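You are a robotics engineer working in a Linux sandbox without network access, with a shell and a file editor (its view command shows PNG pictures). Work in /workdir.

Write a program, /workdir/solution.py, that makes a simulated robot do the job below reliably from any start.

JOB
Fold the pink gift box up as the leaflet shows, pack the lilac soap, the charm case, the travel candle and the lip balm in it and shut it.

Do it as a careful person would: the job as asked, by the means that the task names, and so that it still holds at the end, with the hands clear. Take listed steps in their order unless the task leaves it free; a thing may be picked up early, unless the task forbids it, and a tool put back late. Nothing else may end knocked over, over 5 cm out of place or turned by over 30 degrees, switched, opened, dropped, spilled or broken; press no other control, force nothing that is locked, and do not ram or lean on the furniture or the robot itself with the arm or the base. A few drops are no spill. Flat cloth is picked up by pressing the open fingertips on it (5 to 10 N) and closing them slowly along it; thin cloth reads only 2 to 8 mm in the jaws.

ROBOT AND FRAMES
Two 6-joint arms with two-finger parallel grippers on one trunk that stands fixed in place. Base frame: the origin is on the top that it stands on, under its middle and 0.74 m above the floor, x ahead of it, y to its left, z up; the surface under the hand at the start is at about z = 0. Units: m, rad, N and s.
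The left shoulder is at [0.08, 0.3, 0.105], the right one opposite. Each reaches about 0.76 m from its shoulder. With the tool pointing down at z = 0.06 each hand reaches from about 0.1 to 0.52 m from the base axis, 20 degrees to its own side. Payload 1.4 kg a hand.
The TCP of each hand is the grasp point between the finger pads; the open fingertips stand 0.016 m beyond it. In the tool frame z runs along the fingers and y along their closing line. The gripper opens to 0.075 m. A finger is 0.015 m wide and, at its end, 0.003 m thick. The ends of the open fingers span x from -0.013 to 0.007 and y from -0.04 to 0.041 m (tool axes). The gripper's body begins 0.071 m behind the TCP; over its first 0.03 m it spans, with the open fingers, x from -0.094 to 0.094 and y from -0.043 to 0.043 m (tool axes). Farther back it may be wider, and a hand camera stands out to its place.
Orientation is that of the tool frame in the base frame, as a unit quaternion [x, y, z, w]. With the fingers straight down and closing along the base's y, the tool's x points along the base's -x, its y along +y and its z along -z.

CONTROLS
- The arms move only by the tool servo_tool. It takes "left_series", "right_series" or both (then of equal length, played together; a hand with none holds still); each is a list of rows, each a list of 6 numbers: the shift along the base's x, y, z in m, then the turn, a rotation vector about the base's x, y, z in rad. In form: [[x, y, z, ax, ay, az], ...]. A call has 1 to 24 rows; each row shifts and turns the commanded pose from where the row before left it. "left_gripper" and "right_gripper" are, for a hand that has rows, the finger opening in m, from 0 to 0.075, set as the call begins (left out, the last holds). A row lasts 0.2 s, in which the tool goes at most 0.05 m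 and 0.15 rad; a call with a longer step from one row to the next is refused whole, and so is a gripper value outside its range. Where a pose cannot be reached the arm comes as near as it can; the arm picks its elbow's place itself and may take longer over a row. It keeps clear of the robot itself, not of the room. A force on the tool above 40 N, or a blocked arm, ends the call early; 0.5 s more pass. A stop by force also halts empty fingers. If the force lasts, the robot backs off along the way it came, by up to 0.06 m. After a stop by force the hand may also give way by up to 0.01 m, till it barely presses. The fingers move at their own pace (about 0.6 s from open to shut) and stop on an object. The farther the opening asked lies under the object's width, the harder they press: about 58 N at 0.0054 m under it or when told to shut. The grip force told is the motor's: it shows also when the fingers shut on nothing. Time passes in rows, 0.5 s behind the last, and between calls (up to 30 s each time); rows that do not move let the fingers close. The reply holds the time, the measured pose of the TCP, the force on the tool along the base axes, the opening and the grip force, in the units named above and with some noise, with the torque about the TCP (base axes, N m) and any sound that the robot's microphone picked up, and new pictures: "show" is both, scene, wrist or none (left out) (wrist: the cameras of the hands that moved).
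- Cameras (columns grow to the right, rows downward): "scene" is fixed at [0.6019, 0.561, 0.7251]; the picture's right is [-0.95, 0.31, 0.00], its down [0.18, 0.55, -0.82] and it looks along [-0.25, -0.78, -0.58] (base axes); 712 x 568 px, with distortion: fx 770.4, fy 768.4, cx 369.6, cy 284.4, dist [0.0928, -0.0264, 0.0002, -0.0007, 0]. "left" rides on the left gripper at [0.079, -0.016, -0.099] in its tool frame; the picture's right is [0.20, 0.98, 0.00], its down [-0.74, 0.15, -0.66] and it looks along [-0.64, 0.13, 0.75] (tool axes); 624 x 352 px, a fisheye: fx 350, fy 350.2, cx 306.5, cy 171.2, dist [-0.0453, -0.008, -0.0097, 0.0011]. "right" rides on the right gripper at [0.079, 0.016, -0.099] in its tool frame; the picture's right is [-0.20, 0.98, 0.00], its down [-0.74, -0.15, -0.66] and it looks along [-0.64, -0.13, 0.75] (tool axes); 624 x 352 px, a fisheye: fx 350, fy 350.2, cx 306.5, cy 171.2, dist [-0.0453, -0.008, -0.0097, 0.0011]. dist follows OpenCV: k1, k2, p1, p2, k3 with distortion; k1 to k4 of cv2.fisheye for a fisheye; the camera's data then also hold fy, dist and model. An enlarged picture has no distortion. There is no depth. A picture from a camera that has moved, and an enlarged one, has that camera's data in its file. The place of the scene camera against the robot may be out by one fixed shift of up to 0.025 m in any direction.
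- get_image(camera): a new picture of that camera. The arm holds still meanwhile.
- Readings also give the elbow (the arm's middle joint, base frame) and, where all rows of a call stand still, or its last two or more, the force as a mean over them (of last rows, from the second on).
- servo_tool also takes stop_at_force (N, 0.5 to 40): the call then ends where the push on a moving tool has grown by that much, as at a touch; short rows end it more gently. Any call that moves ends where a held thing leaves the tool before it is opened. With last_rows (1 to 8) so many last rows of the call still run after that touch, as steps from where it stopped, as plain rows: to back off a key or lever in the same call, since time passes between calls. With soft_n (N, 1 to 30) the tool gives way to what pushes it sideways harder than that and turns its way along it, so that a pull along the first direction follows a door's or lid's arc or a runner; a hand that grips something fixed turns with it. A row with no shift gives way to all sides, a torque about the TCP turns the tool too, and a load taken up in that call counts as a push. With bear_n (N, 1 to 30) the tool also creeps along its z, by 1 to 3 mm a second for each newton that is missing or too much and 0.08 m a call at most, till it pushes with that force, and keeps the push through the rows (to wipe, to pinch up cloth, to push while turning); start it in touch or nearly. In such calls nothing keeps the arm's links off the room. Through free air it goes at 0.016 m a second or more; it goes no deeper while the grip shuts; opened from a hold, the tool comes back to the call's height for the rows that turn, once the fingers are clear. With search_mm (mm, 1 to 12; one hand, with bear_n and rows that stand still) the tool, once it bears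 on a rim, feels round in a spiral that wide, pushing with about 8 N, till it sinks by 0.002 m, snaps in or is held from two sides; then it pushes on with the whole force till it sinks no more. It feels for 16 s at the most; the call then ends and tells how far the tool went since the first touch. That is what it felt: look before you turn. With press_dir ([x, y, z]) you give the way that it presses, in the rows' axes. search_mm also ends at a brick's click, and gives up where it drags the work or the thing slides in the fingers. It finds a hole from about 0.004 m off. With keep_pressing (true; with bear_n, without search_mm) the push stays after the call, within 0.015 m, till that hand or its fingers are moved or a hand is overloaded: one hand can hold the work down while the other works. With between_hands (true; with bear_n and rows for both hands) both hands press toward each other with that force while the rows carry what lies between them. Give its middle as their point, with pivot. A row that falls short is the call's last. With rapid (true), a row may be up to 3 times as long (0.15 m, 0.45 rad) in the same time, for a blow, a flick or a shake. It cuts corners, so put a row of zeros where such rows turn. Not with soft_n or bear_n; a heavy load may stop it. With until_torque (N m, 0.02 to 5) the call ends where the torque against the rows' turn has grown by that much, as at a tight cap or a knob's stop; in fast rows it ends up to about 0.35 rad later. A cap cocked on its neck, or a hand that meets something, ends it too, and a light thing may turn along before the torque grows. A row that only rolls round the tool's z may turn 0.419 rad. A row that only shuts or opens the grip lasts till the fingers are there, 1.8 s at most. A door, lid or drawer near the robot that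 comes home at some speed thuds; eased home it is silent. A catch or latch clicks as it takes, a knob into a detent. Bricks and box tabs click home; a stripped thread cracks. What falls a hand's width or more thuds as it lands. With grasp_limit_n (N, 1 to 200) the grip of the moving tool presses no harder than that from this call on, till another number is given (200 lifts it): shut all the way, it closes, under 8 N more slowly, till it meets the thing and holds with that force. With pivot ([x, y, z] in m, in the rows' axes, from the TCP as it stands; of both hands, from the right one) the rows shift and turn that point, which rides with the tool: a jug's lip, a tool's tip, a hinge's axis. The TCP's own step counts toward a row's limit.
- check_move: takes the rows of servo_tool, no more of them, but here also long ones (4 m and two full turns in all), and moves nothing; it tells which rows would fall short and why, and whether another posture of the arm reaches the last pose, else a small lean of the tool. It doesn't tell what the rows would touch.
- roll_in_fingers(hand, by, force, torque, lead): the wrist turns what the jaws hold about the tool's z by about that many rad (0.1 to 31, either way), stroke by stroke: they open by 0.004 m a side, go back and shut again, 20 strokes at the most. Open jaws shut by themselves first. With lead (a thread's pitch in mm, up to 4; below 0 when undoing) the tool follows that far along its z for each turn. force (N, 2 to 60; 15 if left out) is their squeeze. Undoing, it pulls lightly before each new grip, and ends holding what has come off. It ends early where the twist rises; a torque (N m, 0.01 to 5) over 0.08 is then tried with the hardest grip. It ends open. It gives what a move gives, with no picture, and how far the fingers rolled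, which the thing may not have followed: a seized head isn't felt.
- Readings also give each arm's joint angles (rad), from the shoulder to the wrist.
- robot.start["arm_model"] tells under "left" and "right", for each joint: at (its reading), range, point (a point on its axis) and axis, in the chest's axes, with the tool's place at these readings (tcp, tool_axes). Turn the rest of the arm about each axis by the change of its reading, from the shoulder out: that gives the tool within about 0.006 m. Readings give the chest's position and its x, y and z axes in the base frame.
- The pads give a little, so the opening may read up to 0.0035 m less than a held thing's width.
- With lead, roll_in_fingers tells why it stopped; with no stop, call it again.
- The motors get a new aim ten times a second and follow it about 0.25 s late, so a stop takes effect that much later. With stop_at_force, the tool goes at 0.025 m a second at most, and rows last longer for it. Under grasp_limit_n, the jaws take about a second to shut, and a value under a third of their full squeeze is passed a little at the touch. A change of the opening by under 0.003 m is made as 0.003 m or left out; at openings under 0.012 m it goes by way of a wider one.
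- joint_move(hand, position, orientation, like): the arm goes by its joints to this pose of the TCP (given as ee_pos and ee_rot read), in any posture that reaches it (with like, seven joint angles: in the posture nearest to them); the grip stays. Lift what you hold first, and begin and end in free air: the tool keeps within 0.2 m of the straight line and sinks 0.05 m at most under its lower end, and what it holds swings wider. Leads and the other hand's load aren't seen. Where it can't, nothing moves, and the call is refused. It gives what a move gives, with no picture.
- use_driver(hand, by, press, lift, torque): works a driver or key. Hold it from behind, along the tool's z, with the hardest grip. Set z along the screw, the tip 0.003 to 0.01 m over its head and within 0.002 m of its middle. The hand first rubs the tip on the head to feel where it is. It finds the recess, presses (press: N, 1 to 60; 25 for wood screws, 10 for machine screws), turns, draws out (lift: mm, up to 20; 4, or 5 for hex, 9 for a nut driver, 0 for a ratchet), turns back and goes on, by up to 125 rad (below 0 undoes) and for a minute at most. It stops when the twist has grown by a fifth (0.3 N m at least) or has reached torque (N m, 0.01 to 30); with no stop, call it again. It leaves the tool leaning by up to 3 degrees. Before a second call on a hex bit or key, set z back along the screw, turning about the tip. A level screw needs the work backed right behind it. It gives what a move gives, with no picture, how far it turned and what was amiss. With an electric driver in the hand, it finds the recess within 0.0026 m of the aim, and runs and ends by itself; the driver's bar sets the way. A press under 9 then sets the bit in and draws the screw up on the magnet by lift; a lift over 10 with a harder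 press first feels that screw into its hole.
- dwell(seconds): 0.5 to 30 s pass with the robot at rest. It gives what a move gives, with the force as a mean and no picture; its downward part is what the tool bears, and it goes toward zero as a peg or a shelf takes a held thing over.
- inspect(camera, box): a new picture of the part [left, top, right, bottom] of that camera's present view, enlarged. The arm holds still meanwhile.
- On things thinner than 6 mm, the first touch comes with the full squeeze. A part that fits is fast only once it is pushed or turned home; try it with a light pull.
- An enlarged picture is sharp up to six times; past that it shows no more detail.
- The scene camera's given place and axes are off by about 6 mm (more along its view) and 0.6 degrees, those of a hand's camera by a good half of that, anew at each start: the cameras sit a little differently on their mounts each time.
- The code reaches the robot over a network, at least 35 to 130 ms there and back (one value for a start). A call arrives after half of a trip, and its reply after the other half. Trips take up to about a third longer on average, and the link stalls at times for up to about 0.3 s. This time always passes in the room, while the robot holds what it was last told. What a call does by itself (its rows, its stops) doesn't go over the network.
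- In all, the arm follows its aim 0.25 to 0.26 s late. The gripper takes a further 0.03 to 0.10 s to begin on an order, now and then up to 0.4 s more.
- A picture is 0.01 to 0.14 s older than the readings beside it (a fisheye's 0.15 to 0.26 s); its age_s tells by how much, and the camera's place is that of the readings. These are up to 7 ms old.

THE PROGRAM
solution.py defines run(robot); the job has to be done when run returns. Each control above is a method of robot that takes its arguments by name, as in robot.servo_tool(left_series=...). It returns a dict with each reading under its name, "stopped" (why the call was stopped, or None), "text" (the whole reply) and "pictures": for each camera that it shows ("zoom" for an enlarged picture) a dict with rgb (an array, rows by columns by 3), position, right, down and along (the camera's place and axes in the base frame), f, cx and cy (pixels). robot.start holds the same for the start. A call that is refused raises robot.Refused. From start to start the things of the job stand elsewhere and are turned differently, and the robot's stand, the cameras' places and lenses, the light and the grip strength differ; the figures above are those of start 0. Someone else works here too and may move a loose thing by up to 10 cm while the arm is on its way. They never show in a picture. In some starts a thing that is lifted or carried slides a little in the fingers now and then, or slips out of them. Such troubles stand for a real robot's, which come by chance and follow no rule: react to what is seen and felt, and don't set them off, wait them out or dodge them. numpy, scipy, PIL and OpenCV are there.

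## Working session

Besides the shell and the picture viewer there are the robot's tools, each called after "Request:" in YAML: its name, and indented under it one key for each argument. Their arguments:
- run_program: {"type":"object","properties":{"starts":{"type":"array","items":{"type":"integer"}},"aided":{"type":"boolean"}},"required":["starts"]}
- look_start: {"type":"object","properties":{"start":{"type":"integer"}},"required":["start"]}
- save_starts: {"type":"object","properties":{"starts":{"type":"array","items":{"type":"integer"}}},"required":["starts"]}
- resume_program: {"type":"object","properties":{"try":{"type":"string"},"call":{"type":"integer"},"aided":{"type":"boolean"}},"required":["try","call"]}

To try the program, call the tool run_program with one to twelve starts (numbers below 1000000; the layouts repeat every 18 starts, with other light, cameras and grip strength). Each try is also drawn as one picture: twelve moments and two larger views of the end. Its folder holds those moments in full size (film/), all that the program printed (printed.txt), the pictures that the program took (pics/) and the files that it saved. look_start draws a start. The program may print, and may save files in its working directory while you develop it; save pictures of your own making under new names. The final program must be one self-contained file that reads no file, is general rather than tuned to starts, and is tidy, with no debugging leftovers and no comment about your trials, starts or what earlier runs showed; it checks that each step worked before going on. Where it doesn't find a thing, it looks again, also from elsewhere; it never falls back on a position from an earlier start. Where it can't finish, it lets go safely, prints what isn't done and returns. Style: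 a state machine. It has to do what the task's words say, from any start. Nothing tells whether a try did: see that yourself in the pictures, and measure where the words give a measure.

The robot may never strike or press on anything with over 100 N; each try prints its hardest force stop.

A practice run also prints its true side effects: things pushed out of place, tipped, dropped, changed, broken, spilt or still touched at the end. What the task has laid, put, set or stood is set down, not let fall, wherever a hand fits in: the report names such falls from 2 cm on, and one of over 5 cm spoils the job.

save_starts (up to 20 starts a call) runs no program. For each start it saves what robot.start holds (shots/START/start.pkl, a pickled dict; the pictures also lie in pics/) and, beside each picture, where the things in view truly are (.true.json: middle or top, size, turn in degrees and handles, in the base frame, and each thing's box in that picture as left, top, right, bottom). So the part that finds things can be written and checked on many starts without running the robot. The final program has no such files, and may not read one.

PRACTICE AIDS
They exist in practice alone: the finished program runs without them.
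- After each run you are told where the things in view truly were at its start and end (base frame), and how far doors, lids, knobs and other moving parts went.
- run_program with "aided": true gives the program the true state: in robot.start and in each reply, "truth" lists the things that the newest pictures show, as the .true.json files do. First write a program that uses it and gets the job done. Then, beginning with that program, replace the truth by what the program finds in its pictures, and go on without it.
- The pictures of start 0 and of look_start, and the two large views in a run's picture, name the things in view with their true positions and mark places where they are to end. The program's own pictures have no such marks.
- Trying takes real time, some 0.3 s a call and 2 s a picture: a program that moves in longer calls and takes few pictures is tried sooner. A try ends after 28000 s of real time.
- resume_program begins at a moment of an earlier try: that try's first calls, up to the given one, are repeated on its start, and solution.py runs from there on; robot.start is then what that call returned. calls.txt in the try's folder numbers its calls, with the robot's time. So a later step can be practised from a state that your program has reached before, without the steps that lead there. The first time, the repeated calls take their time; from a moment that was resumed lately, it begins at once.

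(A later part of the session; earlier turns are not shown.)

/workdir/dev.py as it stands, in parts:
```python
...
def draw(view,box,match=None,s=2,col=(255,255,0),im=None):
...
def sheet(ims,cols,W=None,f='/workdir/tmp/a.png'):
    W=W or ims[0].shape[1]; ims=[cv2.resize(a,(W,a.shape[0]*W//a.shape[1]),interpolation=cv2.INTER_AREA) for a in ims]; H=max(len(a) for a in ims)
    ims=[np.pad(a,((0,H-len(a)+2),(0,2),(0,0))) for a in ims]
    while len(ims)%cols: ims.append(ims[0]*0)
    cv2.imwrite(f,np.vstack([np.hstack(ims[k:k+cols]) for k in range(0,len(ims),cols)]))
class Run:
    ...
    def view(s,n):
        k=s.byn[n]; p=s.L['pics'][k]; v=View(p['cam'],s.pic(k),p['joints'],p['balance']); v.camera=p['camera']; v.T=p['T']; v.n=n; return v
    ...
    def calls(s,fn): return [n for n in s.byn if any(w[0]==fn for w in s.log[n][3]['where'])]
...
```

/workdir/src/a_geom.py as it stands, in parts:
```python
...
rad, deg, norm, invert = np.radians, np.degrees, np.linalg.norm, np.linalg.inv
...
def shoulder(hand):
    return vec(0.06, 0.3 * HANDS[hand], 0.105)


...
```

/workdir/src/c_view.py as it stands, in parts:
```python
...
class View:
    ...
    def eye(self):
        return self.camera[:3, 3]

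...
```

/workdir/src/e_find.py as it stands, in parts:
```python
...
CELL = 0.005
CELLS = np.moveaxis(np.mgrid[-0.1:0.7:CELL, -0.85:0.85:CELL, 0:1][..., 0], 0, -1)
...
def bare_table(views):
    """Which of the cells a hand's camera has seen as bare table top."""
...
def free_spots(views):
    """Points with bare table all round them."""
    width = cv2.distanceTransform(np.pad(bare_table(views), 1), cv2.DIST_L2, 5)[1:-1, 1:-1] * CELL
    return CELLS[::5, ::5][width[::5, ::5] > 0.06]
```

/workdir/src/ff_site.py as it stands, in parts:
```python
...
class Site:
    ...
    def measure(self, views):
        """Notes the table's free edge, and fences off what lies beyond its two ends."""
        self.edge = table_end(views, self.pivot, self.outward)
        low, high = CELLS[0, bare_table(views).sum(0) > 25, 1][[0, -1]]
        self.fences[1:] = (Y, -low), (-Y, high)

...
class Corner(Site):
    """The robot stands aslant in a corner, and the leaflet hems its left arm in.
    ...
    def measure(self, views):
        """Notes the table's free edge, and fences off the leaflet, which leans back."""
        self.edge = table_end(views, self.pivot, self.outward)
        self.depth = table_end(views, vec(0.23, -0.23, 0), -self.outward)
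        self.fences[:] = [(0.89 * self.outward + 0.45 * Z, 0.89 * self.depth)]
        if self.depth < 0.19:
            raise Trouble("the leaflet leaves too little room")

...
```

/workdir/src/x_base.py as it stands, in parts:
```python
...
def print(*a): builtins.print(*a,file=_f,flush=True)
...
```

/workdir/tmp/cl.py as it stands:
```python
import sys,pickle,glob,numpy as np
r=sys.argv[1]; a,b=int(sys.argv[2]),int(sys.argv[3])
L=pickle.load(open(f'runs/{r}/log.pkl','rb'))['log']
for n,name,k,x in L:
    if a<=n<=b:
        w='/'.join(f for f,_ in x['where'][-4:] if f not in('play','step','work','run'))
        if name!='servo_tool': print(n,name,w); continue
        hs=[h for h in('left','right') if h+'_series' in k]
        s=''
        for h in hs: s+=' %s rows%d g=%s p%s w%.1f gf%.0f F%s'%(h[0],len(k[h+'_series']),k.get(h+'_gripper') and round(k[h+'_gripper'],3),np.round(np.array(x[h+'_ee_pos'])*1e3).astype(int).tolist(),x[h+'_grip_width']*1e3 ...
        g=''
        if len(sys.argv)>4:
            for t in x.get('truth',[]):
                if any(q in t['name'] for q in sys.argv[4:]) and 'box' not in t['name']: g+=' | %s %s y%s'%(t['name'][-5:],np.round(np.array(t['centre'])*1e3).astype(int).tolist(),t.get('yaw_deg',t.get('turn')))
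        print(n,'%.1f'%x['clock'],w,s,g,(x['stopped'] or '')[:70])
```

```bash
cd /workdir; ./out . 28 '!!|== (scoop|pinch|lock|check_f|raise_f)'; ./out . 22; ./out . 20
```

```text
#### 074_start28
== raise_front 275 t439 (287,1,2) h-4 s+69 fe+66 be+86 s-69 fe-85 be-86
== pinch_front 310 t489 (257,1,2) h67 fr=90 to=67 in=43 s+86 fe+96 be+86 s-92 fe-90 be-86
== lock_front 318 t499 (256,0,2) h68 fr=90 to=68 in=112 s+88 fe+90 be+86 s-88 fe-90 be-86
!! TROUBLE INJECTED ['lock_front']
== check_front 328 t511 (249,5,2) h66 fr=52 to=40 in=62 s+75 fe+76 be+86 s-70 fe-84 be-86
== raise_front 328 t511 (249,5,2) h66 fr=52 to=40 in=62 s+75 fe+76 be+86 s-70 fe-84 be-86
== scoop_front 335 t527 (257,2,2) h66 fr=51 to=40 in=62 s+75 fe+76 be+86 s-91 fe-88 be-86
== pinch_front 348 t547 (252,-2,2) h69 fr=88 to=30 in=74 s+80 fe+91 be+86 s-92 fe-90 be-86
== lock_front 358 t561 (254,-2,2) h68 fr=90 to=63 in=116 s+88 fe+90 be+86 s-88 fe-90 be-86
== check_front 381 t592 (252,-3,2) h67 fr=89 to=82 in=96 s+89 fe+90 be+86 s-89 fe-90 be-86
#### 074_start22
== survey 1 t1 (279,-375,2) h-108 
  . look 6 s q0.70 +4 -13 -0.6
  . look 7 r q0.66 +0 -5 -0.4
  . look 9 r q0.66 -1 -3 -0.4
  . look 11 r q0.79 -1 -0 -0.3
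  . look 13 r q0.87 -1 +0 -0.2
  . look 15 r q0.90 -0 -0 -0.3
  . gifts lilac [3, -1] charm [2, 1] trave [-1, 0] lip b [1, 0]
== clear_table 16 t26 (279,-375,2) h-108 
  . pick r 12 level -1
  . put lilac [3, -4] [ 0.28 -0.38] [  5. -52.]
== clear_table 36 t50 (278,-375,2) h-108 
  . pick r 0 level -1
== recover 51 t72 (278,-375,2) h-108 
!! TROUBLE something lies where the charm case is to go ['clear_table', 'park', 'carry', 'carry']
   51  (278,-375,2) h-108  | w 75.1 40.1 F [1, 0, 0] [0, 0, 4]
== survey 61 t85 (278,-375,2) h-108 
  . look 66 s q0.71 -1 -2 -0.4
  . look 67 r q0.65 -1 -0 -0.4
  . look 69 r q0.64 -1 -0 -0.3
  . look 71 r q0.80 -1 -0 -0.3
  . look 73 r q0.87 -1 -0 -0.3
  . look 75 r q0.87 -0 -1 -0.3
  . gifts lilac [-1, 0] charm [3, 1] trave [-1, 0] lip b [0, 0]
== clear_table 76 t112 (279,-375,2) h-108 
  . pick r 40 level 0
== recover 87 t128 (279,-375,2) h-108 
!! TROUBLE stopped in row 8 (right hand): the held thing left the tool; the commanded pose is now the measured one ['clear_table', 'park', 'carry', 'carry', 'ferry', 'pla
   87  (279,-375,2) h-108  | w 75.1 0.0 F [-1, 0, 1] [-1, 1, -1]
== survey 89 t130 (279,-375,2) h-108 
  . look 94 s q0.70 -1 -2 -0.3
  . look 95 r q0.60 -0 -0 -0.2
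  . look 97 r q0.64 -1 -0 -0.3
  . look 99 r q0.76 -1 -0 -0.2
  . look 101 r q0.83 -1 -1 -0.2
  . look 103 r q0.81 -1 -1 -0.2
  . gifts lilac [-1, -1] charm [3, 0] trave [-1, 0] lip b [0, 0]
== clear_table 104 t156 (279,-376,2) h-108 
  . pick r 40 level 4
  . put lilac [-6, -16] [ 0.62 -0.34] [-154.  267.]
== clear_table 123 t180 (279,-376,2) h-108 
  . pick r -12 level -0
  . put charm [6, 1] [ 0.28 -0.38] [-12.  51.]
== clear_table 142 t206 (279,-376,2) h-108 
  . pick r 40 level 1
  . put trave [4, -7] [ 0.51 -0.66] [228. 306.]
== clear_table 161 t230 (279,-376,2) h-108 
  . pick r 40 level 2
  . put lip b [6, -13] [ 0.47 -0.73] [250. 285.]
== clear_table 179 t252 (279,-376,2) h-108 
  . pick r 12 level 3
  . put charm [4, -3] [ 0.28 -0.38] [-14.  51.]
== clear_table 198 t276 (279,-376,2) h-108 
  . pick r 12 level 3
  . put charm [5, -2] [ 0.28 -0.38] [-14.  49.]
== clear_table 217 t294 (279,-376,2) h-108 
  . pick r 12 level 3
  . put charm [4, -3] [ 0.28 -0.38] [-13.  50.]
== clear_table 236 t314 (279,-376,2) h-108 
  . pick r 12 level 3
  . put charm [4, -2] [ 0.28 -0.38] [-12.  50.]
== clear_table 255 t332 (279,-376,2) h-108 
  . pick r 12 level 3
  . put charm [4, -3] [ 0.28 -0.38] [-14.  50.]
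== clear_table 274 t351 (279,-376,2) h-108 
  . pick r 12 level 3
  . put charm [5, -3] [ 0.28 -0.38] [-13.  49.]
== clear_table 293 t370 (279,-376,2) h-108 
  . pick r 12 level 3
  . put charm [4, -2] [ 0.28 -0.38] [-12.  49.]
== clear_table 312 t389 (279,-376,2) h-108 
  . pick r 12 level 3
  . put charm [5, -2] [ 0.28 -0.38] [-13.  48.]
== clear_table 331 t413 (279,-376,2) h-108 
  . pick r 12 level 3
  . put charm [4, -3] [ 0.28 -0.38] [-15.  50.]
== clear_table 350 t432 (279,-376,2) h-108 
  . pick r 12 level 3
  . put charm [4, -3] [ 0.28 -0.38] [-15.  50.]
== clear_table 369 t450 (279,-376,2) h-108 
  . pick r 12 level 3
  . put charm [4, -2] [ 0.28 -0.38] [-13.  49.]
== clear_table 388 t469 (280,-377,2) h-108 
  . pick r 12 level 3
  . put charm [5, -3] [ 0.28 -0.38] [-15.  49.]
== clear_table 407 t488 (280,-377,2) h-108 
  . pick r 12 level 3
  . put charm [4, -3] [ 0.28 -0.38] [-14.  48.]
== END clear_table 427 t509 (280,-378,2) h-108 
#### 074_start20
== survey 1 t1 (262,-269,2) h-160 
  . look 6 s q0.82 +2 +0 -0.0
  . look 7 r q0.79 -4 -4 +0.1
  . look 9 r q0.57 -1 -3 +0.0
  . look 11 r q0.77 -0 -1 -0.0
  . look 13 r q0.76 -0 -1 -0.0
  . look 15 r q0.89 -0 -0 +0.0
  . gifts lilac [-4, 2] charm [0, 1] trave [4, 1] lip b [0, 1]
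== clear_table 16 t27 (262,-269,2) h-160 
  . pick r 40 level 2
== recover 35 t51 (262,-269,2) h-161 
!! TROUBLE the lilac soap is not where it was put ['clear_table', 'park', 'carry', 'carry']
   35  (262,-269,2) h-161  | w 74.9 74.9 F [0, 0, 0] [3, 0, 0]
== survey 38 t53 (262,-269,2) h-160 
  . look 43 s q0.82 -0 -1 +0.0
  . look 44 r q0.80 -0 -1 +0.1
  . look 46 r q0.57 -0 -1 +0.2
  . look 48 r q0.78 -0 -1 +0.1
  . look 50 r q0.76 -0 -1 +0.1
  . look 52 r q0.88 -0 -0 +0.1
  . gifts lilac [-6, -1] charm [-1, 2] trave [2, 0] lip b [0, 0]
== clear_table 53 t80 (262,-269,2) h-160 
  . pick r 40 level 2
  . put charm [-20, -4] [ 0.62 -0.43] [-324.  325.]
== clear_table 71 t102 (262,-269,2) h-161 
  . pick r 40 level 2
  . put trave [-5, 2] [ 0.51 -0.66] [-71. 459.]
== clear_table 91 t130 (262,-269,2) h-161 
  . pick r 12 level -1
  . put lip b [-3, -2] [ 0.26 -0.27] [-18.  -0.]
== clear_table 110 t155 (262,-269,2) h-160 
  . pick r 12 level 3
  . put lip b [-3, -2] [ 0.26 -0.27] [-19.   4.]
== clear_table 129 t174 (262,-269,2) h-160 
  . pick r 12 level 3
  . put lip b [-3, -1] [ 0.26 -0.27] [-20.   6.]
== clear_table 148 t193 (262,-269,2) h-160 
  . pick r 12 level 3
  . put lip b [-3, -2] [ 0.26 -0.27] [-19.   4.]
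== clear_table 168 t213 (262,-269,2) h-160 
  . pick r 12 level 3
  . put lip b [-3, -1] [ 0.26 -0.27] [-20.   5.]
== clear_table 187 t231 (262,-269,2) h-161 
  . pick r 12 level 3
  . put lip b [-3, -2] [ 0.26 -0.27] [-20.   4.]
== clear_table 206 t250 (262,-270,2) h-160 
  . pick r 12 level 3
  . put lip b [-3, -2] [ 0.26 -0.27] [-20.   3.]
== clear_table 225 t270 (262,-270,2) h-160 
  . pick r 12 level 3
  . put lip b [-3, -2] [ 0.26 -0.27] [-20.   3.]
== clear_table 244 t288 (262,-270,2) h-160 
  . pick r 12 level 3
  . put lip b [-3, -1] [ 0.26 -0.27] [-19.   4.]
== clear_table 263 t307 (262,-270,2) h-160 
  . pick r 12 level 3
  . put lip b [-2, -2] [ 0.26 -0.27] [-19.   5.]
== clear_table 282 t326 (262,-270,2) h-160 
  . pick r 12 level 3
  . put lip b [-3, -1] [ 0.26 -0.27] [-19.   5.]
== clear_table 302 t346 (261,-270,2) h-160 
  . pick r 12 level 3
  . put lip b [-3, -1] [ 0.26 -0.27] [-19.   5.]
== clear_table 321 t365 (261,-270,2) h-160 
  . pick r 12 level 3
  . put lip b [-3, -2] [ 0.26 -0.27] [-18.   1.]
== clear_table 340 t384 (261,-270,2) h-161 
  . pick r 12 level 3
  . put lip b [-3, -2] [ 0.26 -0.27] [-21.   3.]
== clear_table 359 t402 (261,-270,2) h-160 
  . pick r 12 level 3
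  . put lip b [-3, -1] [ 0.26 -0.27] [-21.   4.]
== clear_table 378 t421 (261,-270,2) h-160 
  . pick r 12 level 3
  . put lip b [-2, -2] [ 0.26 -0.27] [-20.   4.]
== clear_table 397 t440 (261,-270,2) h-160 
  . pick r 12 level 3
  . put lip b [-3, -1] [ 0.26 -0.27] [-20.   3.]
== END clear_table 417 t461 (261,-270,2) h-160 
```

```bash
cd /workdir && cat src/gg_gifts.py src/e_find.py
```

```text
# ---------------------------------------------------------------- handling the gifts

SEARCH = [HIGH_UP, vec(-0.3, -0.3, 1.9, 1.45, -0.6, -1.8), vec(-0.3, 0.1, 1.3, 1.5, -0.7, -1.57)]
GRIP_HEIGHT = 0.007
HEADROOM = 0.022
BOX_LEAN = (0, 12, 26, 40)
ANY_LEAN = (-25, -12, *BOX_LEAN)


def grasp(place, lean):
    """The tool pose that grips a gift standing at a place."""
    return place @ fingertip(vec(-0.0001 * lean, 0, GRIP_HEIGHT), tool_axes(-Z, X, lean))


def above(tool):
    return pose(0.055 * Z) @ tool


def viewpoint(place, lean):
    """The tool pose over a place from which the hand's camera sees all of a gift there."""
    return pose((0.015 + 0.001 * lean) * place[:3, 0]) @ above(grasp(place, lean))


def turned(place, period):
    """The places that look the same when a thing's outline repeats every `period` degrees."""
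    return [place @ pose(ORIGIN, about(Z, a)) for a in range(0, 360, max(period, 30))]


class Packer(Bench):
    """Finding the gifts and carrying them."""

    def __init__(self, robot, site):
        super().__init__(robot, site)
        self.gifts, self.spots, self.load = {}, [], None
        self.attempt, self.misses = [], []

    def scan(self, posture):
        """Pictures from high up, the arms swinging outward for as long as the table goes on."""
        views = []
        for hand in self.site.hands:
            self.pose_arms(self.site.rising[-1])
            for swing, y in self.site.swings:
                beyond = bare_table([view for view in views if view.name == hand])
                if y and not beyond[:, HANDS[hand] * CELLS[0, :, 1] > y].any():
                    break
                self.pose_arms({hand: mirrored(hand, posture, swing)})
                views += self.glance(hand, span=0.05)
        self.pose_arms(self.site.rising[-1])
        return views

    def seek(self, names):
        """Looks for these gifts from one posture after another until they are found."""
        for posture in SEARCH:
            missing = [name for name in names if name not in self.gifts]
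            if missing:
                self.note_gifts(self.scan(posture) + [self.picture("scene")], missing)
        for name in names:
            if name not in self.gifts:
                raise Trouble(f"the {name} is not to be seen")

    def note_gifts(self, views, names, in_box=False):
        """Takes the most trustworthy sighting of each gift; one on another gift is its label."""
        for view in views:
            self.tracker.correct(view)
        for name in names:
            others = [place[:3, 3] for other, place in self.gifts.items() if other != name]
            found = [(misfit + 0.12 * norm(place[:2, 3] - view.eye[:2]), place) for view in views
                     for misfit, place in GIFTS[name].sightings(view, CARD * in_box, in_box)
                     if all(norm(place[:3, 3] - other) > 0.025 for other in others)
                     and (not in_box or self.by_box(place))]
            if found:
                self.gifts[name] = min(found, key=lambda f: f[0])[1]

    def by_box(self, place):
        return norm(place[:3, 3] - self.box.centre) < 0.1

    def easiest(self, hand, places, lean, limits=repeat(1)):
        """The ease of the easiest grasp at these places, each with its limit, and its place."""
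        def ease(place, limit):
            tool = grasp(place, lean)
            return (min(limit, self.arms.ease(hand, tool, above(tool), viewpoint(place, lean)))
                    * 0.4 ** sum(near(tool, miss, 0.02, 10) for miss in self.misses))

        return max(((ease(place, limit), place) for place, limit in zip(places, limits)),
                   key=lambda option: option[0])

    def finger_room(self, name, place):
        """How far other things are from the two sides by which a gift is gripped."""
        half = GIFTS[name].width / 2
        sides = apply(place, np.array([(x, y, 0) for x in (-0.012, 0) for y in (-half, half)]))
        things = self.obstacles(name)
        return norm((things[things[:, 2] > 0.012] - sides[:, None])[..., :2], axis=2).min(initial=1)

    def plan(self, name, targets, leans):
        """The easiest way to take a gift to one of the targets: ease, hand, lean, from, to."""
        sources, plans = turned(self.gifts[name], GIFTS[name].period), []
        limits = [0.02 + 5 * self.finger_room(name, place) for place in sources]
        for hand in self.site.hands:
            for lean in leans:
                first, source = self.easiest(hand, sources, lean, limits)
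                second, target = self.easiest(hand, targets, lean)
                merit = min(first, second, 0.25 - 0.001 * abs(lean - 12)) + 0.01 * first
                plans.append((merit, hand, lean, source, target))
        return max(plans, key=lambda plan: plan[0])

    @staticmethod
    def sight(view, name, place, tolerance):
        """Where a picture shows a gift that ought to be near a place, or None."""
        sightings = GIFTS[name].sightings(view, place[2, 3], crowded=True)
        found = [seen for _, seen in sorted(sightings, key=lambda sighting: sighting[0])
                 if norm(seen[:3, 3] - place[:3, 3]) < tolerance]
        if not found:
            return None
        spin = bearing(found[0][:, 0]) - bearing(place[:, 0])
        period = GIFTS[name].period
        return found[0] @ pose(ORIGIN, about(Z, -period * round(spin / period)))

    def hover(self, name, targets, leans):
        """Brings a hand over a gift, looking again until the gift is right under it."""
        for _ in range(4):
            merit, hand, lean, source, target = self.plan(name, targets, leans)
            if merit < 0:
                raise Trouble(f"the {name} is out of reach")
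            self.attempt = [grasp(source, lean)]
            self.make_way(hand)
            self.arms.travel({hand: viewpoint(source, lean)}, {hand: OPEN}, self.clearance(), 1)
            view = self.picture(hand)
            seen = self.sight(view, name, source, 0.13)
            if seen is None:
                break
            self.gifts[name] = seen
            if near(seen, source, 0.022, 15):
                return view, lean, seen, target
        del self.gifts[name]
        raise Trouble(f"the {name} is not where it was seen")

    def pick(self, view, name, lean, source):
        """Feels for the ground beside a gift, which tells how far off it was seen, and grips it."""
        hand, gift, tool = view.name, GIFTS[name], grasp(source, lean)
        play = np.clip(self.finger_room(name, source) - 0.002, 0.01, 0.024)
        self.arms.move(hand, pose(0.045 * Z) @ tool, gift.width + play)
        level = self.arms.lower(hand, pose(-GRIP_HEIGHT * Z) @ tool)
        if level > gift.height - 0.003:
            raise Trouble(f"the fingers do not get down beside the {name}")
        if self.by_box(source):
            # The hand may rest on a wall instead.
            source = pose(max(0.0, level - 0.004) * Z) @ source
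        else:
            ray = apply(source, 0.7 * gift.height * Z) - view.eye
            error = level - 0.001 - 0.006 * abs(np.sin(rad(lean)))
            source = pose((*error * ray[:2] / ray[2], level)) @ source
        self.arms.move(hand, grasp(source, lean))
        self.arms.settle({hand: grasp(source, lean)})
        self.arms.grip({hand: 0})
        self.load = name, hand, lean, source
        del self.gifts[name]
        self.check_load()

    def carry(self, name, targets, leans):
        """Picks a gift up, sets it down at one of the targets, and sees that it is there."""
        view, lean, source, target = self.hover(name, targets, leans)
        hand = view.name
        self.pick(view, name, lean, source)
        self.ferry(target)
        self.check_load()
        if self.arms.lower(hand, grasp(target, lean)) > HEADROOM:
            raise Trouble(f"something lies where the {name} is to go")
        self.unload()
        self.arms.move(hand, viewpoint(target, lean), OPEN, rest=2)
        seen = self.sight(self.picture(hand), name, target, 0.03)
        if seen is None:
            raise Trouble(f"the {name} is not where it was put")
        self.gifts[name] = seen

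    def check_load(self):
        name, hand, *_ = self.load
        if abs(self.arms.width(hand) - GIFTS[name].width) > 0.007:
            raise Trouble(f"the {name} is not held square")

    def obstacles(self, name):
        """Points on the edges of the box and on the tops of all other gifts."""
        rings = [apply(place, GIFTS[other].rings[0])
                 for other, place in self.gifts.items() if other != name]
        return np.vstack([self.box.rim()[0]] + [part for ring in rings
                                                for part in np.linspace(ring, np.roll(ring, 1, 0), 6)])

    def ferry(self, target):
        """Takes the load to over a target: level, over the table, and low where nothing stands."""
        name, hand, lean, source = self.load
        first, last = self.arms.joints(hand), self.arms.solve(hand, grasp(target, lean))
        path, obstacles = [], self.obstacles(name)
        for share in (0, *shares(1.1 * self.arms.rows_needed(hand, first, last, 0.03))):
            tool = self.tracker.tool(hand, first + share * (last - first))
            place = tool @ invert(grasp(np.eye(4), lean))
            outward, spot = self.site.outward, place[:3, 3] * (1, 1, 0)
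            limit = max(self.site.edge - 0.04, blend(source, target, share)[:3, 3] @ outward)
            place = pose(spot - max(0.0, spot @ outward - limit) * outward,
                         about(Z, bearing(place[:, 1]) - 90))
            gaps = obstacles - np.vstack([apply(place, GIFTS[name].rings[1]),
                                          apply(grasp(place, lean), HAND_HULL)])[:, None]
            lift = (HEADROOM + max(0.0, source[2, 3])
                    + gaps[norm(gaps[..., :2], axis=2) < 0.04, 2].max(initial=0.018))
            tool = pose(lift * Z) @ grasp(place, lean)
            path.append((self.arms.passing if 0 < share < 1 else self.arms.nearest)(hand, tool))
        self.arms.play({hand: path}, pace=0.045, rest=1)

    def unload(self):
        name, hand, *_ = self.load
        self.load = None
        self.arms.grip({hand: min(OPEN, max(self.arms.width(hand), GIFTS[name].width) + 0.01)})
        self.rise(hand, height=0.055)


# ---------------------------------------------------------------- gifts and table

COMPASS = np.array([about(Z, 15 * k)[:2, 0] for k in range(24)])
CELL = 0.005
CELLS = np.moveaxis(np.mgrid[-0.1:0.7:CELL, -0.85:0.85:CELL, 0:1][..., 0], 0, -1)


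def lilac(view):
    return (view.blue > 0.13) & (view.red > 0.05) & (view.pink < 0.14) & (view.light > 30)


def teal(view):
    return (view.red < -0.33) & (view.light > 20)


def gold(view):
    return (view.red > 0.02) & (view.blue < -0.2 - view.red) & (view.light > 25)


def tin(view):
    return gold(view) | ((view.red > -0.025) & (view.red < 0.16) & (view.blue < 0.1)
                         & (view.light > 0.9 * view.table_light))


class Gift:
    """A gift's shape and colour. Its frame lies on its underside, y across the gripped width.

    Its outline repeats every `period` degrees, and `gilt` tells whether it shows any gold.
    """

    def __init__(self, size, corner, period, colour, gilt=False):
        self.length, self.width, self.height = size
        self.period, self.colour, self.gilt = period, colour, gilt
        ring = COMPASS * corner + np.sign(COMPASS + 1e-6) * (vec(*size[:2]) / 2 - corner)
        self.rings = np.array([[(x, y, z) for x, y in ring] for z in (self.height - 0.001, 0.002)])

    def fit(self, view, blob, level):
        """The misfit and the place at which the gift matches a blob best; its sides may be dark."""
        extent = (blob @ COMPASS.T).max(0)
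        spot = view.ground(extent @ COMPASS / 12, level + self.height)

        def trial(heading):
            place = pose((*spot[:2], level), about(Z, heading))
            top, foot = (view.project(apply(place, self.rings)) @ COMPASS.T).max(1)
            shift = np.zeros(2)
            for _ in range(8):
                rest = extent - COMPASS @ shift
                rest = rest - np.clip(rest, top, np.maximum(top, foot))
                shift += rest @ COMPASS / 12
            return (rest.std() + 0.5 * abs(rest.mean())) / top.mean(), place, shift

        misfit, place, shift = min(map(trial, range(0, self.period, 3)), key=lambda t: t[0])
        return misfit, pose(view.ground(view.project(spot) + shift, spot[2]) - spot) @ place

    def sightings(self, view, level=0.0, crowded=False):
        """Misfit and place for each blob in a picture with the gift's colour, size and shape.

        Unless the place is `crowded`, much of what surrounds a blob has to be table or card.
        """
        mask = cv2.morphologyEx(cv2.medianBlur(self.colour(view).astype(np.uint8), 3),
                                cv2.MORPH_CLOSE, np.ones((5, 5)))
        if self.colour is tin:
            mask[lilac(view)] = 0
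        found, golden, ground = [], gold(view), view.table | (view.pink > 0.17)
        for blob in cv2.findContours(mask, cv2.RETR_EXTERNAL, cv2.CHAIN_APPROX_SIMPLE)[0]:
            hull = cv2.convexHull(blob)
            if cv2.contourArea(hull) < 100 or not view.inside(hull).all():
                continue
            area = cv2.fillConvexPoly(np.zeros_like(mask), hull, 1) > 0
            fringe = (cv2.polylines(np.zeros_like(mask), [hull], True, 1, 13) > 0) & ~area
            if ((golden[area].mean() > 0.04) == self.gilt and mask[area].mean() > 0.4
                    and ground[fringe].mean() > (0.1 if crowded else 0.45)):
                misfit, place = self.fit(view, hull[:, 0], level)
                if misfit < 0.13 and norm(place[:2, 3] - (0.25, 0)) < 0.85:
                    found.append((misfit, place))
        return found


GIFTS = {
    "lilac soap": Gift((0.072, 0.048, 0.026), 0.005, 180, lilac),
    "charm case": Gift((0.042, 0.042, 0.030), 0.003, 90, teal),
    "travel candle": Gift((0.044, 0.044, 0.028), 0.022, 1, tin, gilt=True),
    "lip balm": Gift((0.036, 0.036, 0.024), 0.018, 1, tin),
}


def bare_table(views):
    """Which of the cells a hand's camera has seen as bare table top."""
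    bare = np.zeros(CELLS.shape[:2], bool)
    for view in views:
        bare |= ((view.read(view.table.astype(np.float32), view.project(CELLS)) > 0.5)
                 & (norm(CELLS - view.eye, axis=2) < 1.6 * view.eye[2]))
    return cv2.medianBlur(bare.astype(np.uint8), 5)


def table_end(views, through, way):
    """How far from the origin the table ends along a way, in a strip through a point."""
    points = CELLS[bare_table(views) > 0]
    lanes = np.round((points - through) @ np.cross(Z, way) / (2 * CELL))
    return np.percentile([(points[lanes == lane] @ way).max(initial=0) for lane in range(-19, 20)], 60)


def open_side(view):
    """The hand on whose side the table goes on far ahead of the robot, or None."""
    pixels = view.project(CELLS)
    ahead = (view.read(view.table.astype(np.float32), pixels) > 0.5) & (CELLS[..., 0] > 0.56)
    if ahead.sum() < 400:
        return None
    return "left" if CELLS[ahead, 1].mean() > 0 else "right"


def free_spots(views):
    """Points with bare table all round them."""
    width = cv2.distanceTransform(np.pad(bare_table(views), 1), cv2.DIST_L2, 5)[1:-1, 1:-1] * CELL
    return CELLS[::5, ::5][width[::5, ::5] > 0.06]
```

```bash
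cd /workdir && cat dev.py | head -60
```

```text
import glob,json,pickle,sys,copy,os
sys.path.insert(0,'/workdir')
for f in sorted(glob.glob('/workdir/src/[a-h]*_*.py')): exec(compile(open(f).read(),f,'exec'))
from util import loadpic
exec(open('/workdir/src/y_truth.py').read())
def draw(view,box,match=None,s=2,col=(255,255,0),im=None):
    if im is None: im=cv2.resize(np.ascontiguousarray(np.asarray(view.lens['rgb'])[:,:,::-1]),None,fx=s,fy=s,interpolation=cv2.INTER_CUBIC)
    for n,F in (box.frames.items() if box else ()):
        o=PANELS[n].outline; P=apply(F,np.concatenate([np.linspace(a,b,int(norm(a-b)/0.004)+2) for a,b in zip(o,np.roll(o,-1,0))]))
        P=P+F[:3,2]*CARD/2*np.sign((view.eye-F[:3,3])@F[:3,2])
        for p in view.project(P)[~box.hides(view.eye,P)]: cv2.circle(im,(int((p[0]+.5)*s),int((p[1]+.5)*s)),1,col,-1)
    if match is not None:
        for p in match[3]: cv2.circle(im,(int((p[0]+.5)*s),int((p[1]+.5)*s)),1,(0,0,255),-1)
    return im
def sheet(ims,cols,W=None,f='/workdir/tmp/a.png'):
    W=W or ims[0].shape[1]; ims=[cv2.resize(a,(W,a.shape[0]*W//a.shape[1]),interpolation=cv2.INTER_AREA) for a in ims]; H=max(len(a) for a in ims)
    ims=[np.pad(a,((0,H-len(a)+2),(0,2),(0,0))) for a in ims]
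    while len(ims)%cols: ims.append(ims[0]*0)
    cv2.imwrite(f,np.vstack([np.hstack(ims[k:k+cols]) for k in range(0,len(ims),cols)]))
class Run:
    def __init__(s,r):
        s.d=sorted(glob.glob('/workdir/runs/'+r.rstrip('/')+'*'))[0]; s.L=pickle.load(open(s.d+'/log.pkl','rb'))
        s.files=[x[:-4] for x in sorted(glob.glob(s.d+'/pics/*.png'),key=lambda s:int(s.split('/')[-1].split('_')[0])) if '/000_' not in x]
        s.files=s.files[len(s.files)-sum(e[1] in("get_image","inspect") for e in s.L["log"]):]
        s.byn={p['n']:k for k,p in s.L['pics'].items()}; s.log={e[0]:e for e in s.L['log']}
    def view(s,n):
        k=s.byn[n]; p=s.L['pics'][k]; v=View(p['cam'],s.pic(k),p['joints'],p['balance']); v.camera=p['camera']; v.T=p['T']; v.n=n; return v
    def pic(s,k):
        P=loadpic(s.files[k])
        if s.L.get('side')!='left': return P
        class F:
            Refused=None
            def get_image(_,camera): return {'pictures':{camera:P}}
        return Mirror(F()).get_image('scene')['pictures']['scene']
    def calls(s,fn): return [n for n in s.byn if any(w[0]==fn for w in s.log[n][3]['where'])]
    def true(s,n):
        b=None
        for e in s.L['log']:
            if e[0]>n: break
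            if e[3].get('truth'): b=truebox(e[3]['truth'],b)
        return b
def replay(R,l,shapes=(),guess=None,loose=None):
    t=Tracker(); t.errors=l['errors'].copy(); t.spread=l['spread'].copy(); t.box=Box(*l['guess']); t.loose=set(l['loose']); t.shapes=list(shapes)
    if guess is not None: t.loose=set(); t.expect(guess,loose or ())
    vs=[R.view(R.L['pics'][k]['n']) for k in l['pics']]
    for v in vs: t.correct(v)
    q=t.observe(vs,l['span'],l['swing']); return t,vs,q
```

View /workdir/runs/074_start22/film.png

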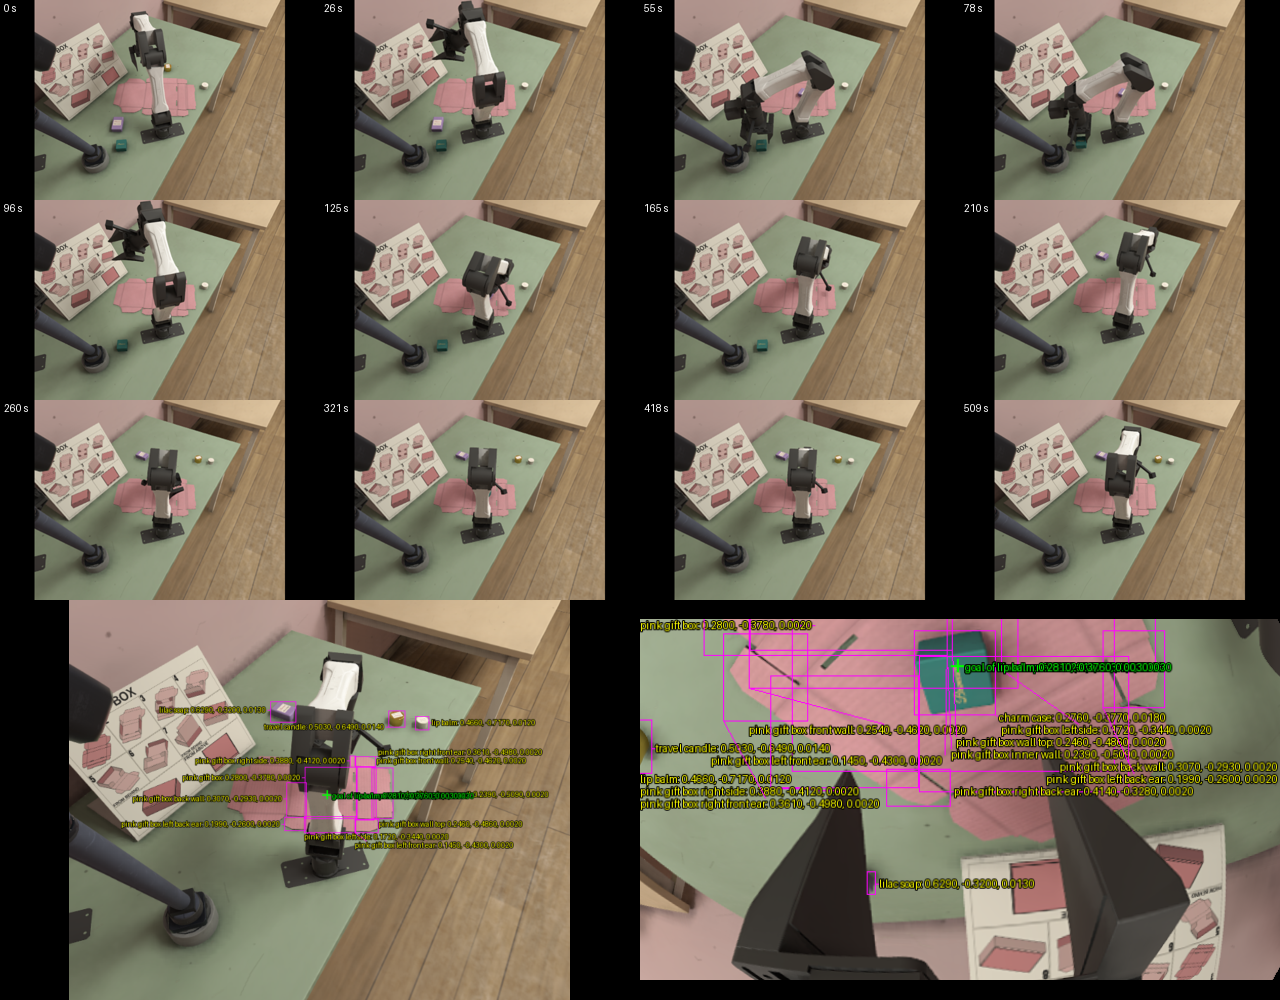

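```bash
cd /workdir && cat > tmp/t.py <<'EOF'
from dev import *
ims=[]
for r in ('074_start22','074_start20'):
    R=Run(r); vs=[R.view(n) for n in (7,9,11,13,15)]
    b=bare_table(vs); im=cv2.cvtColor(b*120,cv2.COLOR_GRAY2BGR); S=Corner(); S.measure(vs); print(S.edge,S.depth)
    im[np.abs(norm((CELLS-shoulder('right'))[...,:2],axis=2)-.555)<.003]=(0,255,0)
    for s in free_spots(vs): im[int(round((s[0]+.1)/CELL)),int(round((s[1]+.85)/CELL))]=(0,0,255)
    ims+=[cv2.resize(im[::-1,::-1][:,120:],None,fx=3,fy=3,interpolation=cv2.INTER_NEAREST)]+[draw(v,None,s=1) for v in vs[2:4]]
    print([v.eye.round(2) for v in vs])
R=Run('074_start20'); ims+=[draw(R.view(n),None,s=1) for n in R.calls('carry')[:6]]
sheet(ims,3,520)
EOF
PYTHONPATH=. python3 tmp/t.py; python3 tmp/cl.py 074_start22 36 52 'charm case';  python3 tmp/cl.py 074_start22 76 88 'lilac soap'; python3 tmp/cl.py 074_start20 16 36 'lilac soap'
```

```text
36 get_image carry/carry/picture/picture
37 55.0 carry/hover/travel  r rows15 g=0.075 p[26, -107, 83] w74.5 gf0 F[1, 1, -1]  |  case [37, -109, 15] yNone 
38 get_image carry/hover/picture/picture
39 56.5 pick/pick/move  r rows1 g=0.066 p[40, -115, 72] w65.6 gf0 F[-1, 1, 1]  |  case [37, -109, 15] yNone 
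40 57.5 pick/pick/lower  r rows2 g=None p[40, -113, 57] w65.6 gf0 F[0, 1, 1]  |  case [37, -109, 15] yNone 
41 58.6 pick/pick/lower  r rows2 g=None p[42, -114, 29] w65.6 gf0 F[-1, 0, 1]  |  case [37, -109, 15] yNone 
42 59.6 pick/pick/lower  r rows2 g=None p[42, -114, 18] w65.6 gf0 F[2, 0, 13]  |  case [37, -109, 15] yNone 
43 60.5 pick/pick/lower  r rows1 g=None p[42, -114, 18] w65.6 gf0 F[0, 0, 2]  |  case [37, -109, 15] yNone 
44 61.3 pick/pick/move  r rows1 g=None p[41, -118, 20] w65.6 gf0 F[-1, 0, -1]  |  case [37, -109, 15] yNone 
45 62.1 pick/pick/settle  r rows1 g=None p[42, -112, 26] w65.6 gf0 F[0, 2, 0]  |  case [37, -109, 15] yNone 
46 63.0 pick/pick/settle  r rows1 g=None p[42, -113, 27] w65.6 gf0 F[1, 0, 0]  |  case [37, -109, 15] yNone 
47 64.5 pick/pick/grip  r rows1 g=0.0 p[43, -112, 27] w40.1 gf56 F[0, 1, 2]  |  case [36, -111, 15] yNone 
48 69.2 carry/carry/ferry  r rows20 g=None p[273, -375, 73] w40.1 gf56 F[-1, 1, -1]  |  case [271, -374, 63] yNone 
49 70.2 carry/carry/lower  r rows2 g=None p[276, -376, 62] w40.1 gf56 F[0, 0, 1]  |  case [273, -376, 51] yNone 
50 71.3 carry/carry/lower  r rows2 g=None p[276, -376, 54] w40.1 gf56 F[1, 0, 17]  |  case [272, -375, 44] yNone 
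51 72.1 carry/carry/lower  r rows1 g=None p[275, -376, 55] w40.1 gf55 F[0, 0, 4]  |  case [272, -375, 44] yNone 
52 get_image recover/zoom/picture/picture
76 112.0 survey/scan/pose_arms  r rows16 g=0.075 p[275, -160, 347] w75.1 gf0 F[0, -1, -1]  |  soap [276, -375, 16] yNone 
77 116.6 carry/hover/travel  r rows19 g=0.075 p[231, -416, 79] w75.1 gf0 F[1, 0, 1]  |  soap [276, -375, 16] yNone 
78 get_image carry/hover/picture/picture
79 118.2 pick/pick/move  r rows4 g=0.072 p[272, -382, 65] w72.1 gf0 F[1, -2, 0]  |  soap [276, -375, 16] yNone 
80 119.3 pick/pick/lower  r rows2 g=None p[273, -382, 50] w72.1 gf0 F[-1, 0, 1]  |  soap [276, -375, 16] yNone 
81 120.3 pick/pick/lower  r rows2 g=None p[273, -381, 23] w72.1 gf0 F[0, 0, 0]  |  soap [276, -375, 16] yNone 
82 121.3 pick/pick/lower  r rows2 g=None p[272, -381, 17] w71.7 gf0 F[-6, -1, 15]  |  soap [276, -375, 16] yNone 
83 122.2 pick/pick/lower  r rows1 g=None p[272, -381, 18] w72.1 gf0 F[1, -1, 2]  |  soap [276, -375, 16] yNone 
84 123.0 pick/pick/move  r rows1 g=None p[271, -380, 18] w72.1 gf0 F[0, 1, -2]  |  soap [276, -375, 16] yNone 
85 123.9 pick/pick/settle  r rows1 g=None p[272, -382, 19] w72.1 gf0 F[0, 1, 0]  |  soap [276, -375, 16] yNone 
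86 125.4 pick/pick/grip  r rows1 g=0.0 p[272, -382, 19] w47.6 gf56 F[0, 0, 0]  |  soap [278, -377, 16] yNone 
87 127.7 carry/carry/ferry  r rows17 g=None p[433, -406, 69] w0.0 gf43 F[-1, 1, -1]  |  soap [376, -404, 16] yNone stopped in row 8 (right hand): the held thing left the tool; the comma
88 inspect recover/zoom
16 26.9 survey/scan/pose_arms  r rows16 g=0.075 p[278, -159, 344] w74.9 gf0 F[0, 0, 1]  |  soap [514, -425, 13] yNone 
17 30.3 carry/hover/travel  r rows13 g=0.075 p[493, -362, 77] w74.9 gf0 F[-2, 0, 0]  |  soap [514, -425, 13] yNone 
18 get_image carry/hover/picture/picture
19 31.4 pick/pick/move  r rows2 g=0.072 p[504, -395, 66] w71.8 gf0 F[-4, 0, 0]  |  soap [514, -425, 13] yNone 
20 32.5 pick/pick/lower  r rows2 g=None p[508, -395, 56] w71.8 gf0 F[0, 0, 1]  |  soap [514, -425, 13] yNone 
21 33.5 pick/pick/lower  r rows2 g=None p[508, -396, 25] w71.8 gf0 F[0, 1, 0]  |  soap [514, -425, 13] yNone 
22 34.5 pick/pick/lower  r rows2 g=None p[507, -396, 16] w71.8 gf0 F[1, 2, 6]  |  soap [514, -425, 13] yNone 
23 35.3 pick/pick/lower  r rows1 g=None p[507, -395, 17] w71.8 gf0 F[2, -1, 2]  |  soap [514, -425, 13] yNone 
24 36.1 pick/pick/move  r rows1 g=None p[508, -401, 22] w71.8 gf0 F[-3, 0, 1]  |  soap [514, -425, 13] yNone 
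25 36.9 pick/pick/settle  r rows1 g=None p[508, -404, 23] w71.8 gf0 F[-2, 0, -1]  |  soap [514, -425, 13] yNone 
26 38.4 pick/pick/grip  r rows1 g=0.0 p[507, -404, 23] w47.5 gf57 F[-1, 0, -1]  |  soap [512, -425, 13] yNone 
27 43.3 carry/carry/ferry  r rows21 g=None p[616, -328, 63] w47.5 gf57 F[-4, 0, -2]  |  soap [631, -310, 52] yNone 
28 44.3 carry/carry/lower  r rows2 g=None p[618, -329, 52] w47.5 gf57 F[2, 0, 0]  |  soap [632, -310, 41] yNone 
29 45.3 carry/carry/lower  r rows2 g=None p[619, -328, 29] w47.5 gf57 F[2, 0, 0]  |  soap [634, -310, 18] yNone 
30 46.3 carry/carry/lower  r rows2 g=None p[622, -330, 24] w47.5 gf57 F[0, 0, 3]  |  soap [637, -311, 14] yNone 
31 47.1 carry/carry/lower  r rows1 g=None p[622, -329, 25] w47.5 gf57 F[2, -1, 2]  |  soap [637, -311, 14] yNone 
32 48.2 carry/unload/grip  r rows1 g=0.058 p[622, -329, 24] w58.5 gf0 F[-1, 1, 0]  |  soap [637, -311, 13] yNone 
33 49.6 carry/unload/rise  r rows3 g=None p[620, -328, 74] w58.5 gf0 F[3, -1, 0]  |  soap [637, -311, 13] yNone 
34 51.4 carry/carry/move  r rows6 g=0.075 p[582, -367, 70] w74.9 gf0 F[3, 0, 0]  |  soap [637, -311, 13] yNone 
35 get_image carry/carry/picture/picture
36 get_image recover/zoom/picture/pictureTraceback (most recent call last):
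  File "/workdir/tmp/t.py", line 1, in <module>
    from dev import *
  File "/workdir/dev.py", line 3, in <module>
    for f in sorted(glob.glob('/workdir/src/[a-h]*_*.py')): exec(compile(open(f).read(),f,'exec'))
                                                            ~~~~^^^^^^^^^^^^^^^^^^^^^^^^^^^^^^^^^^
  File "/workdir/src/a_geom.py", line 6, in <module>
    import cv2
ModuleNotFoundError: No module named 'cv2'
```

View /workdir/tmp/a.png

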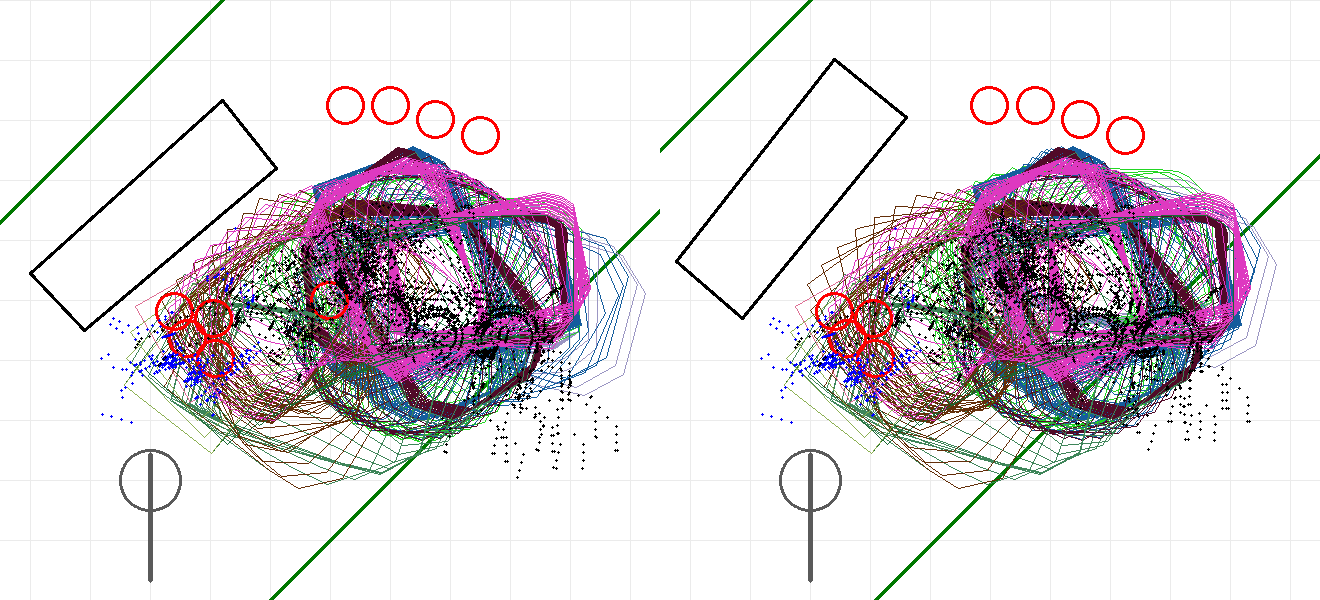

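```bash
cd /workdir && python3 - < tmp/t.py
```

```text
0.2793071785686862 0.23688077169749353
[array([ 0.23, -0.16,  0.46]), array([ 0.12, -0.09,  0.47]), array([ 0.28, -0.3 ,  0.46]), array([ 0.24, -0.43,  0.47]), array([ 0.14, -0.51,  0.47])]
0.22980970388562783 0.2793071785686864
[array([ 0.23, -0.16,  0.46]), array([ 0.12, -0.08,  0.46]), array([ 0.29, -0.3 ,  0.46]), array([ 0.25, -0.43,  0.46]), array([ 0.15, -0.51,  0.46])]
```

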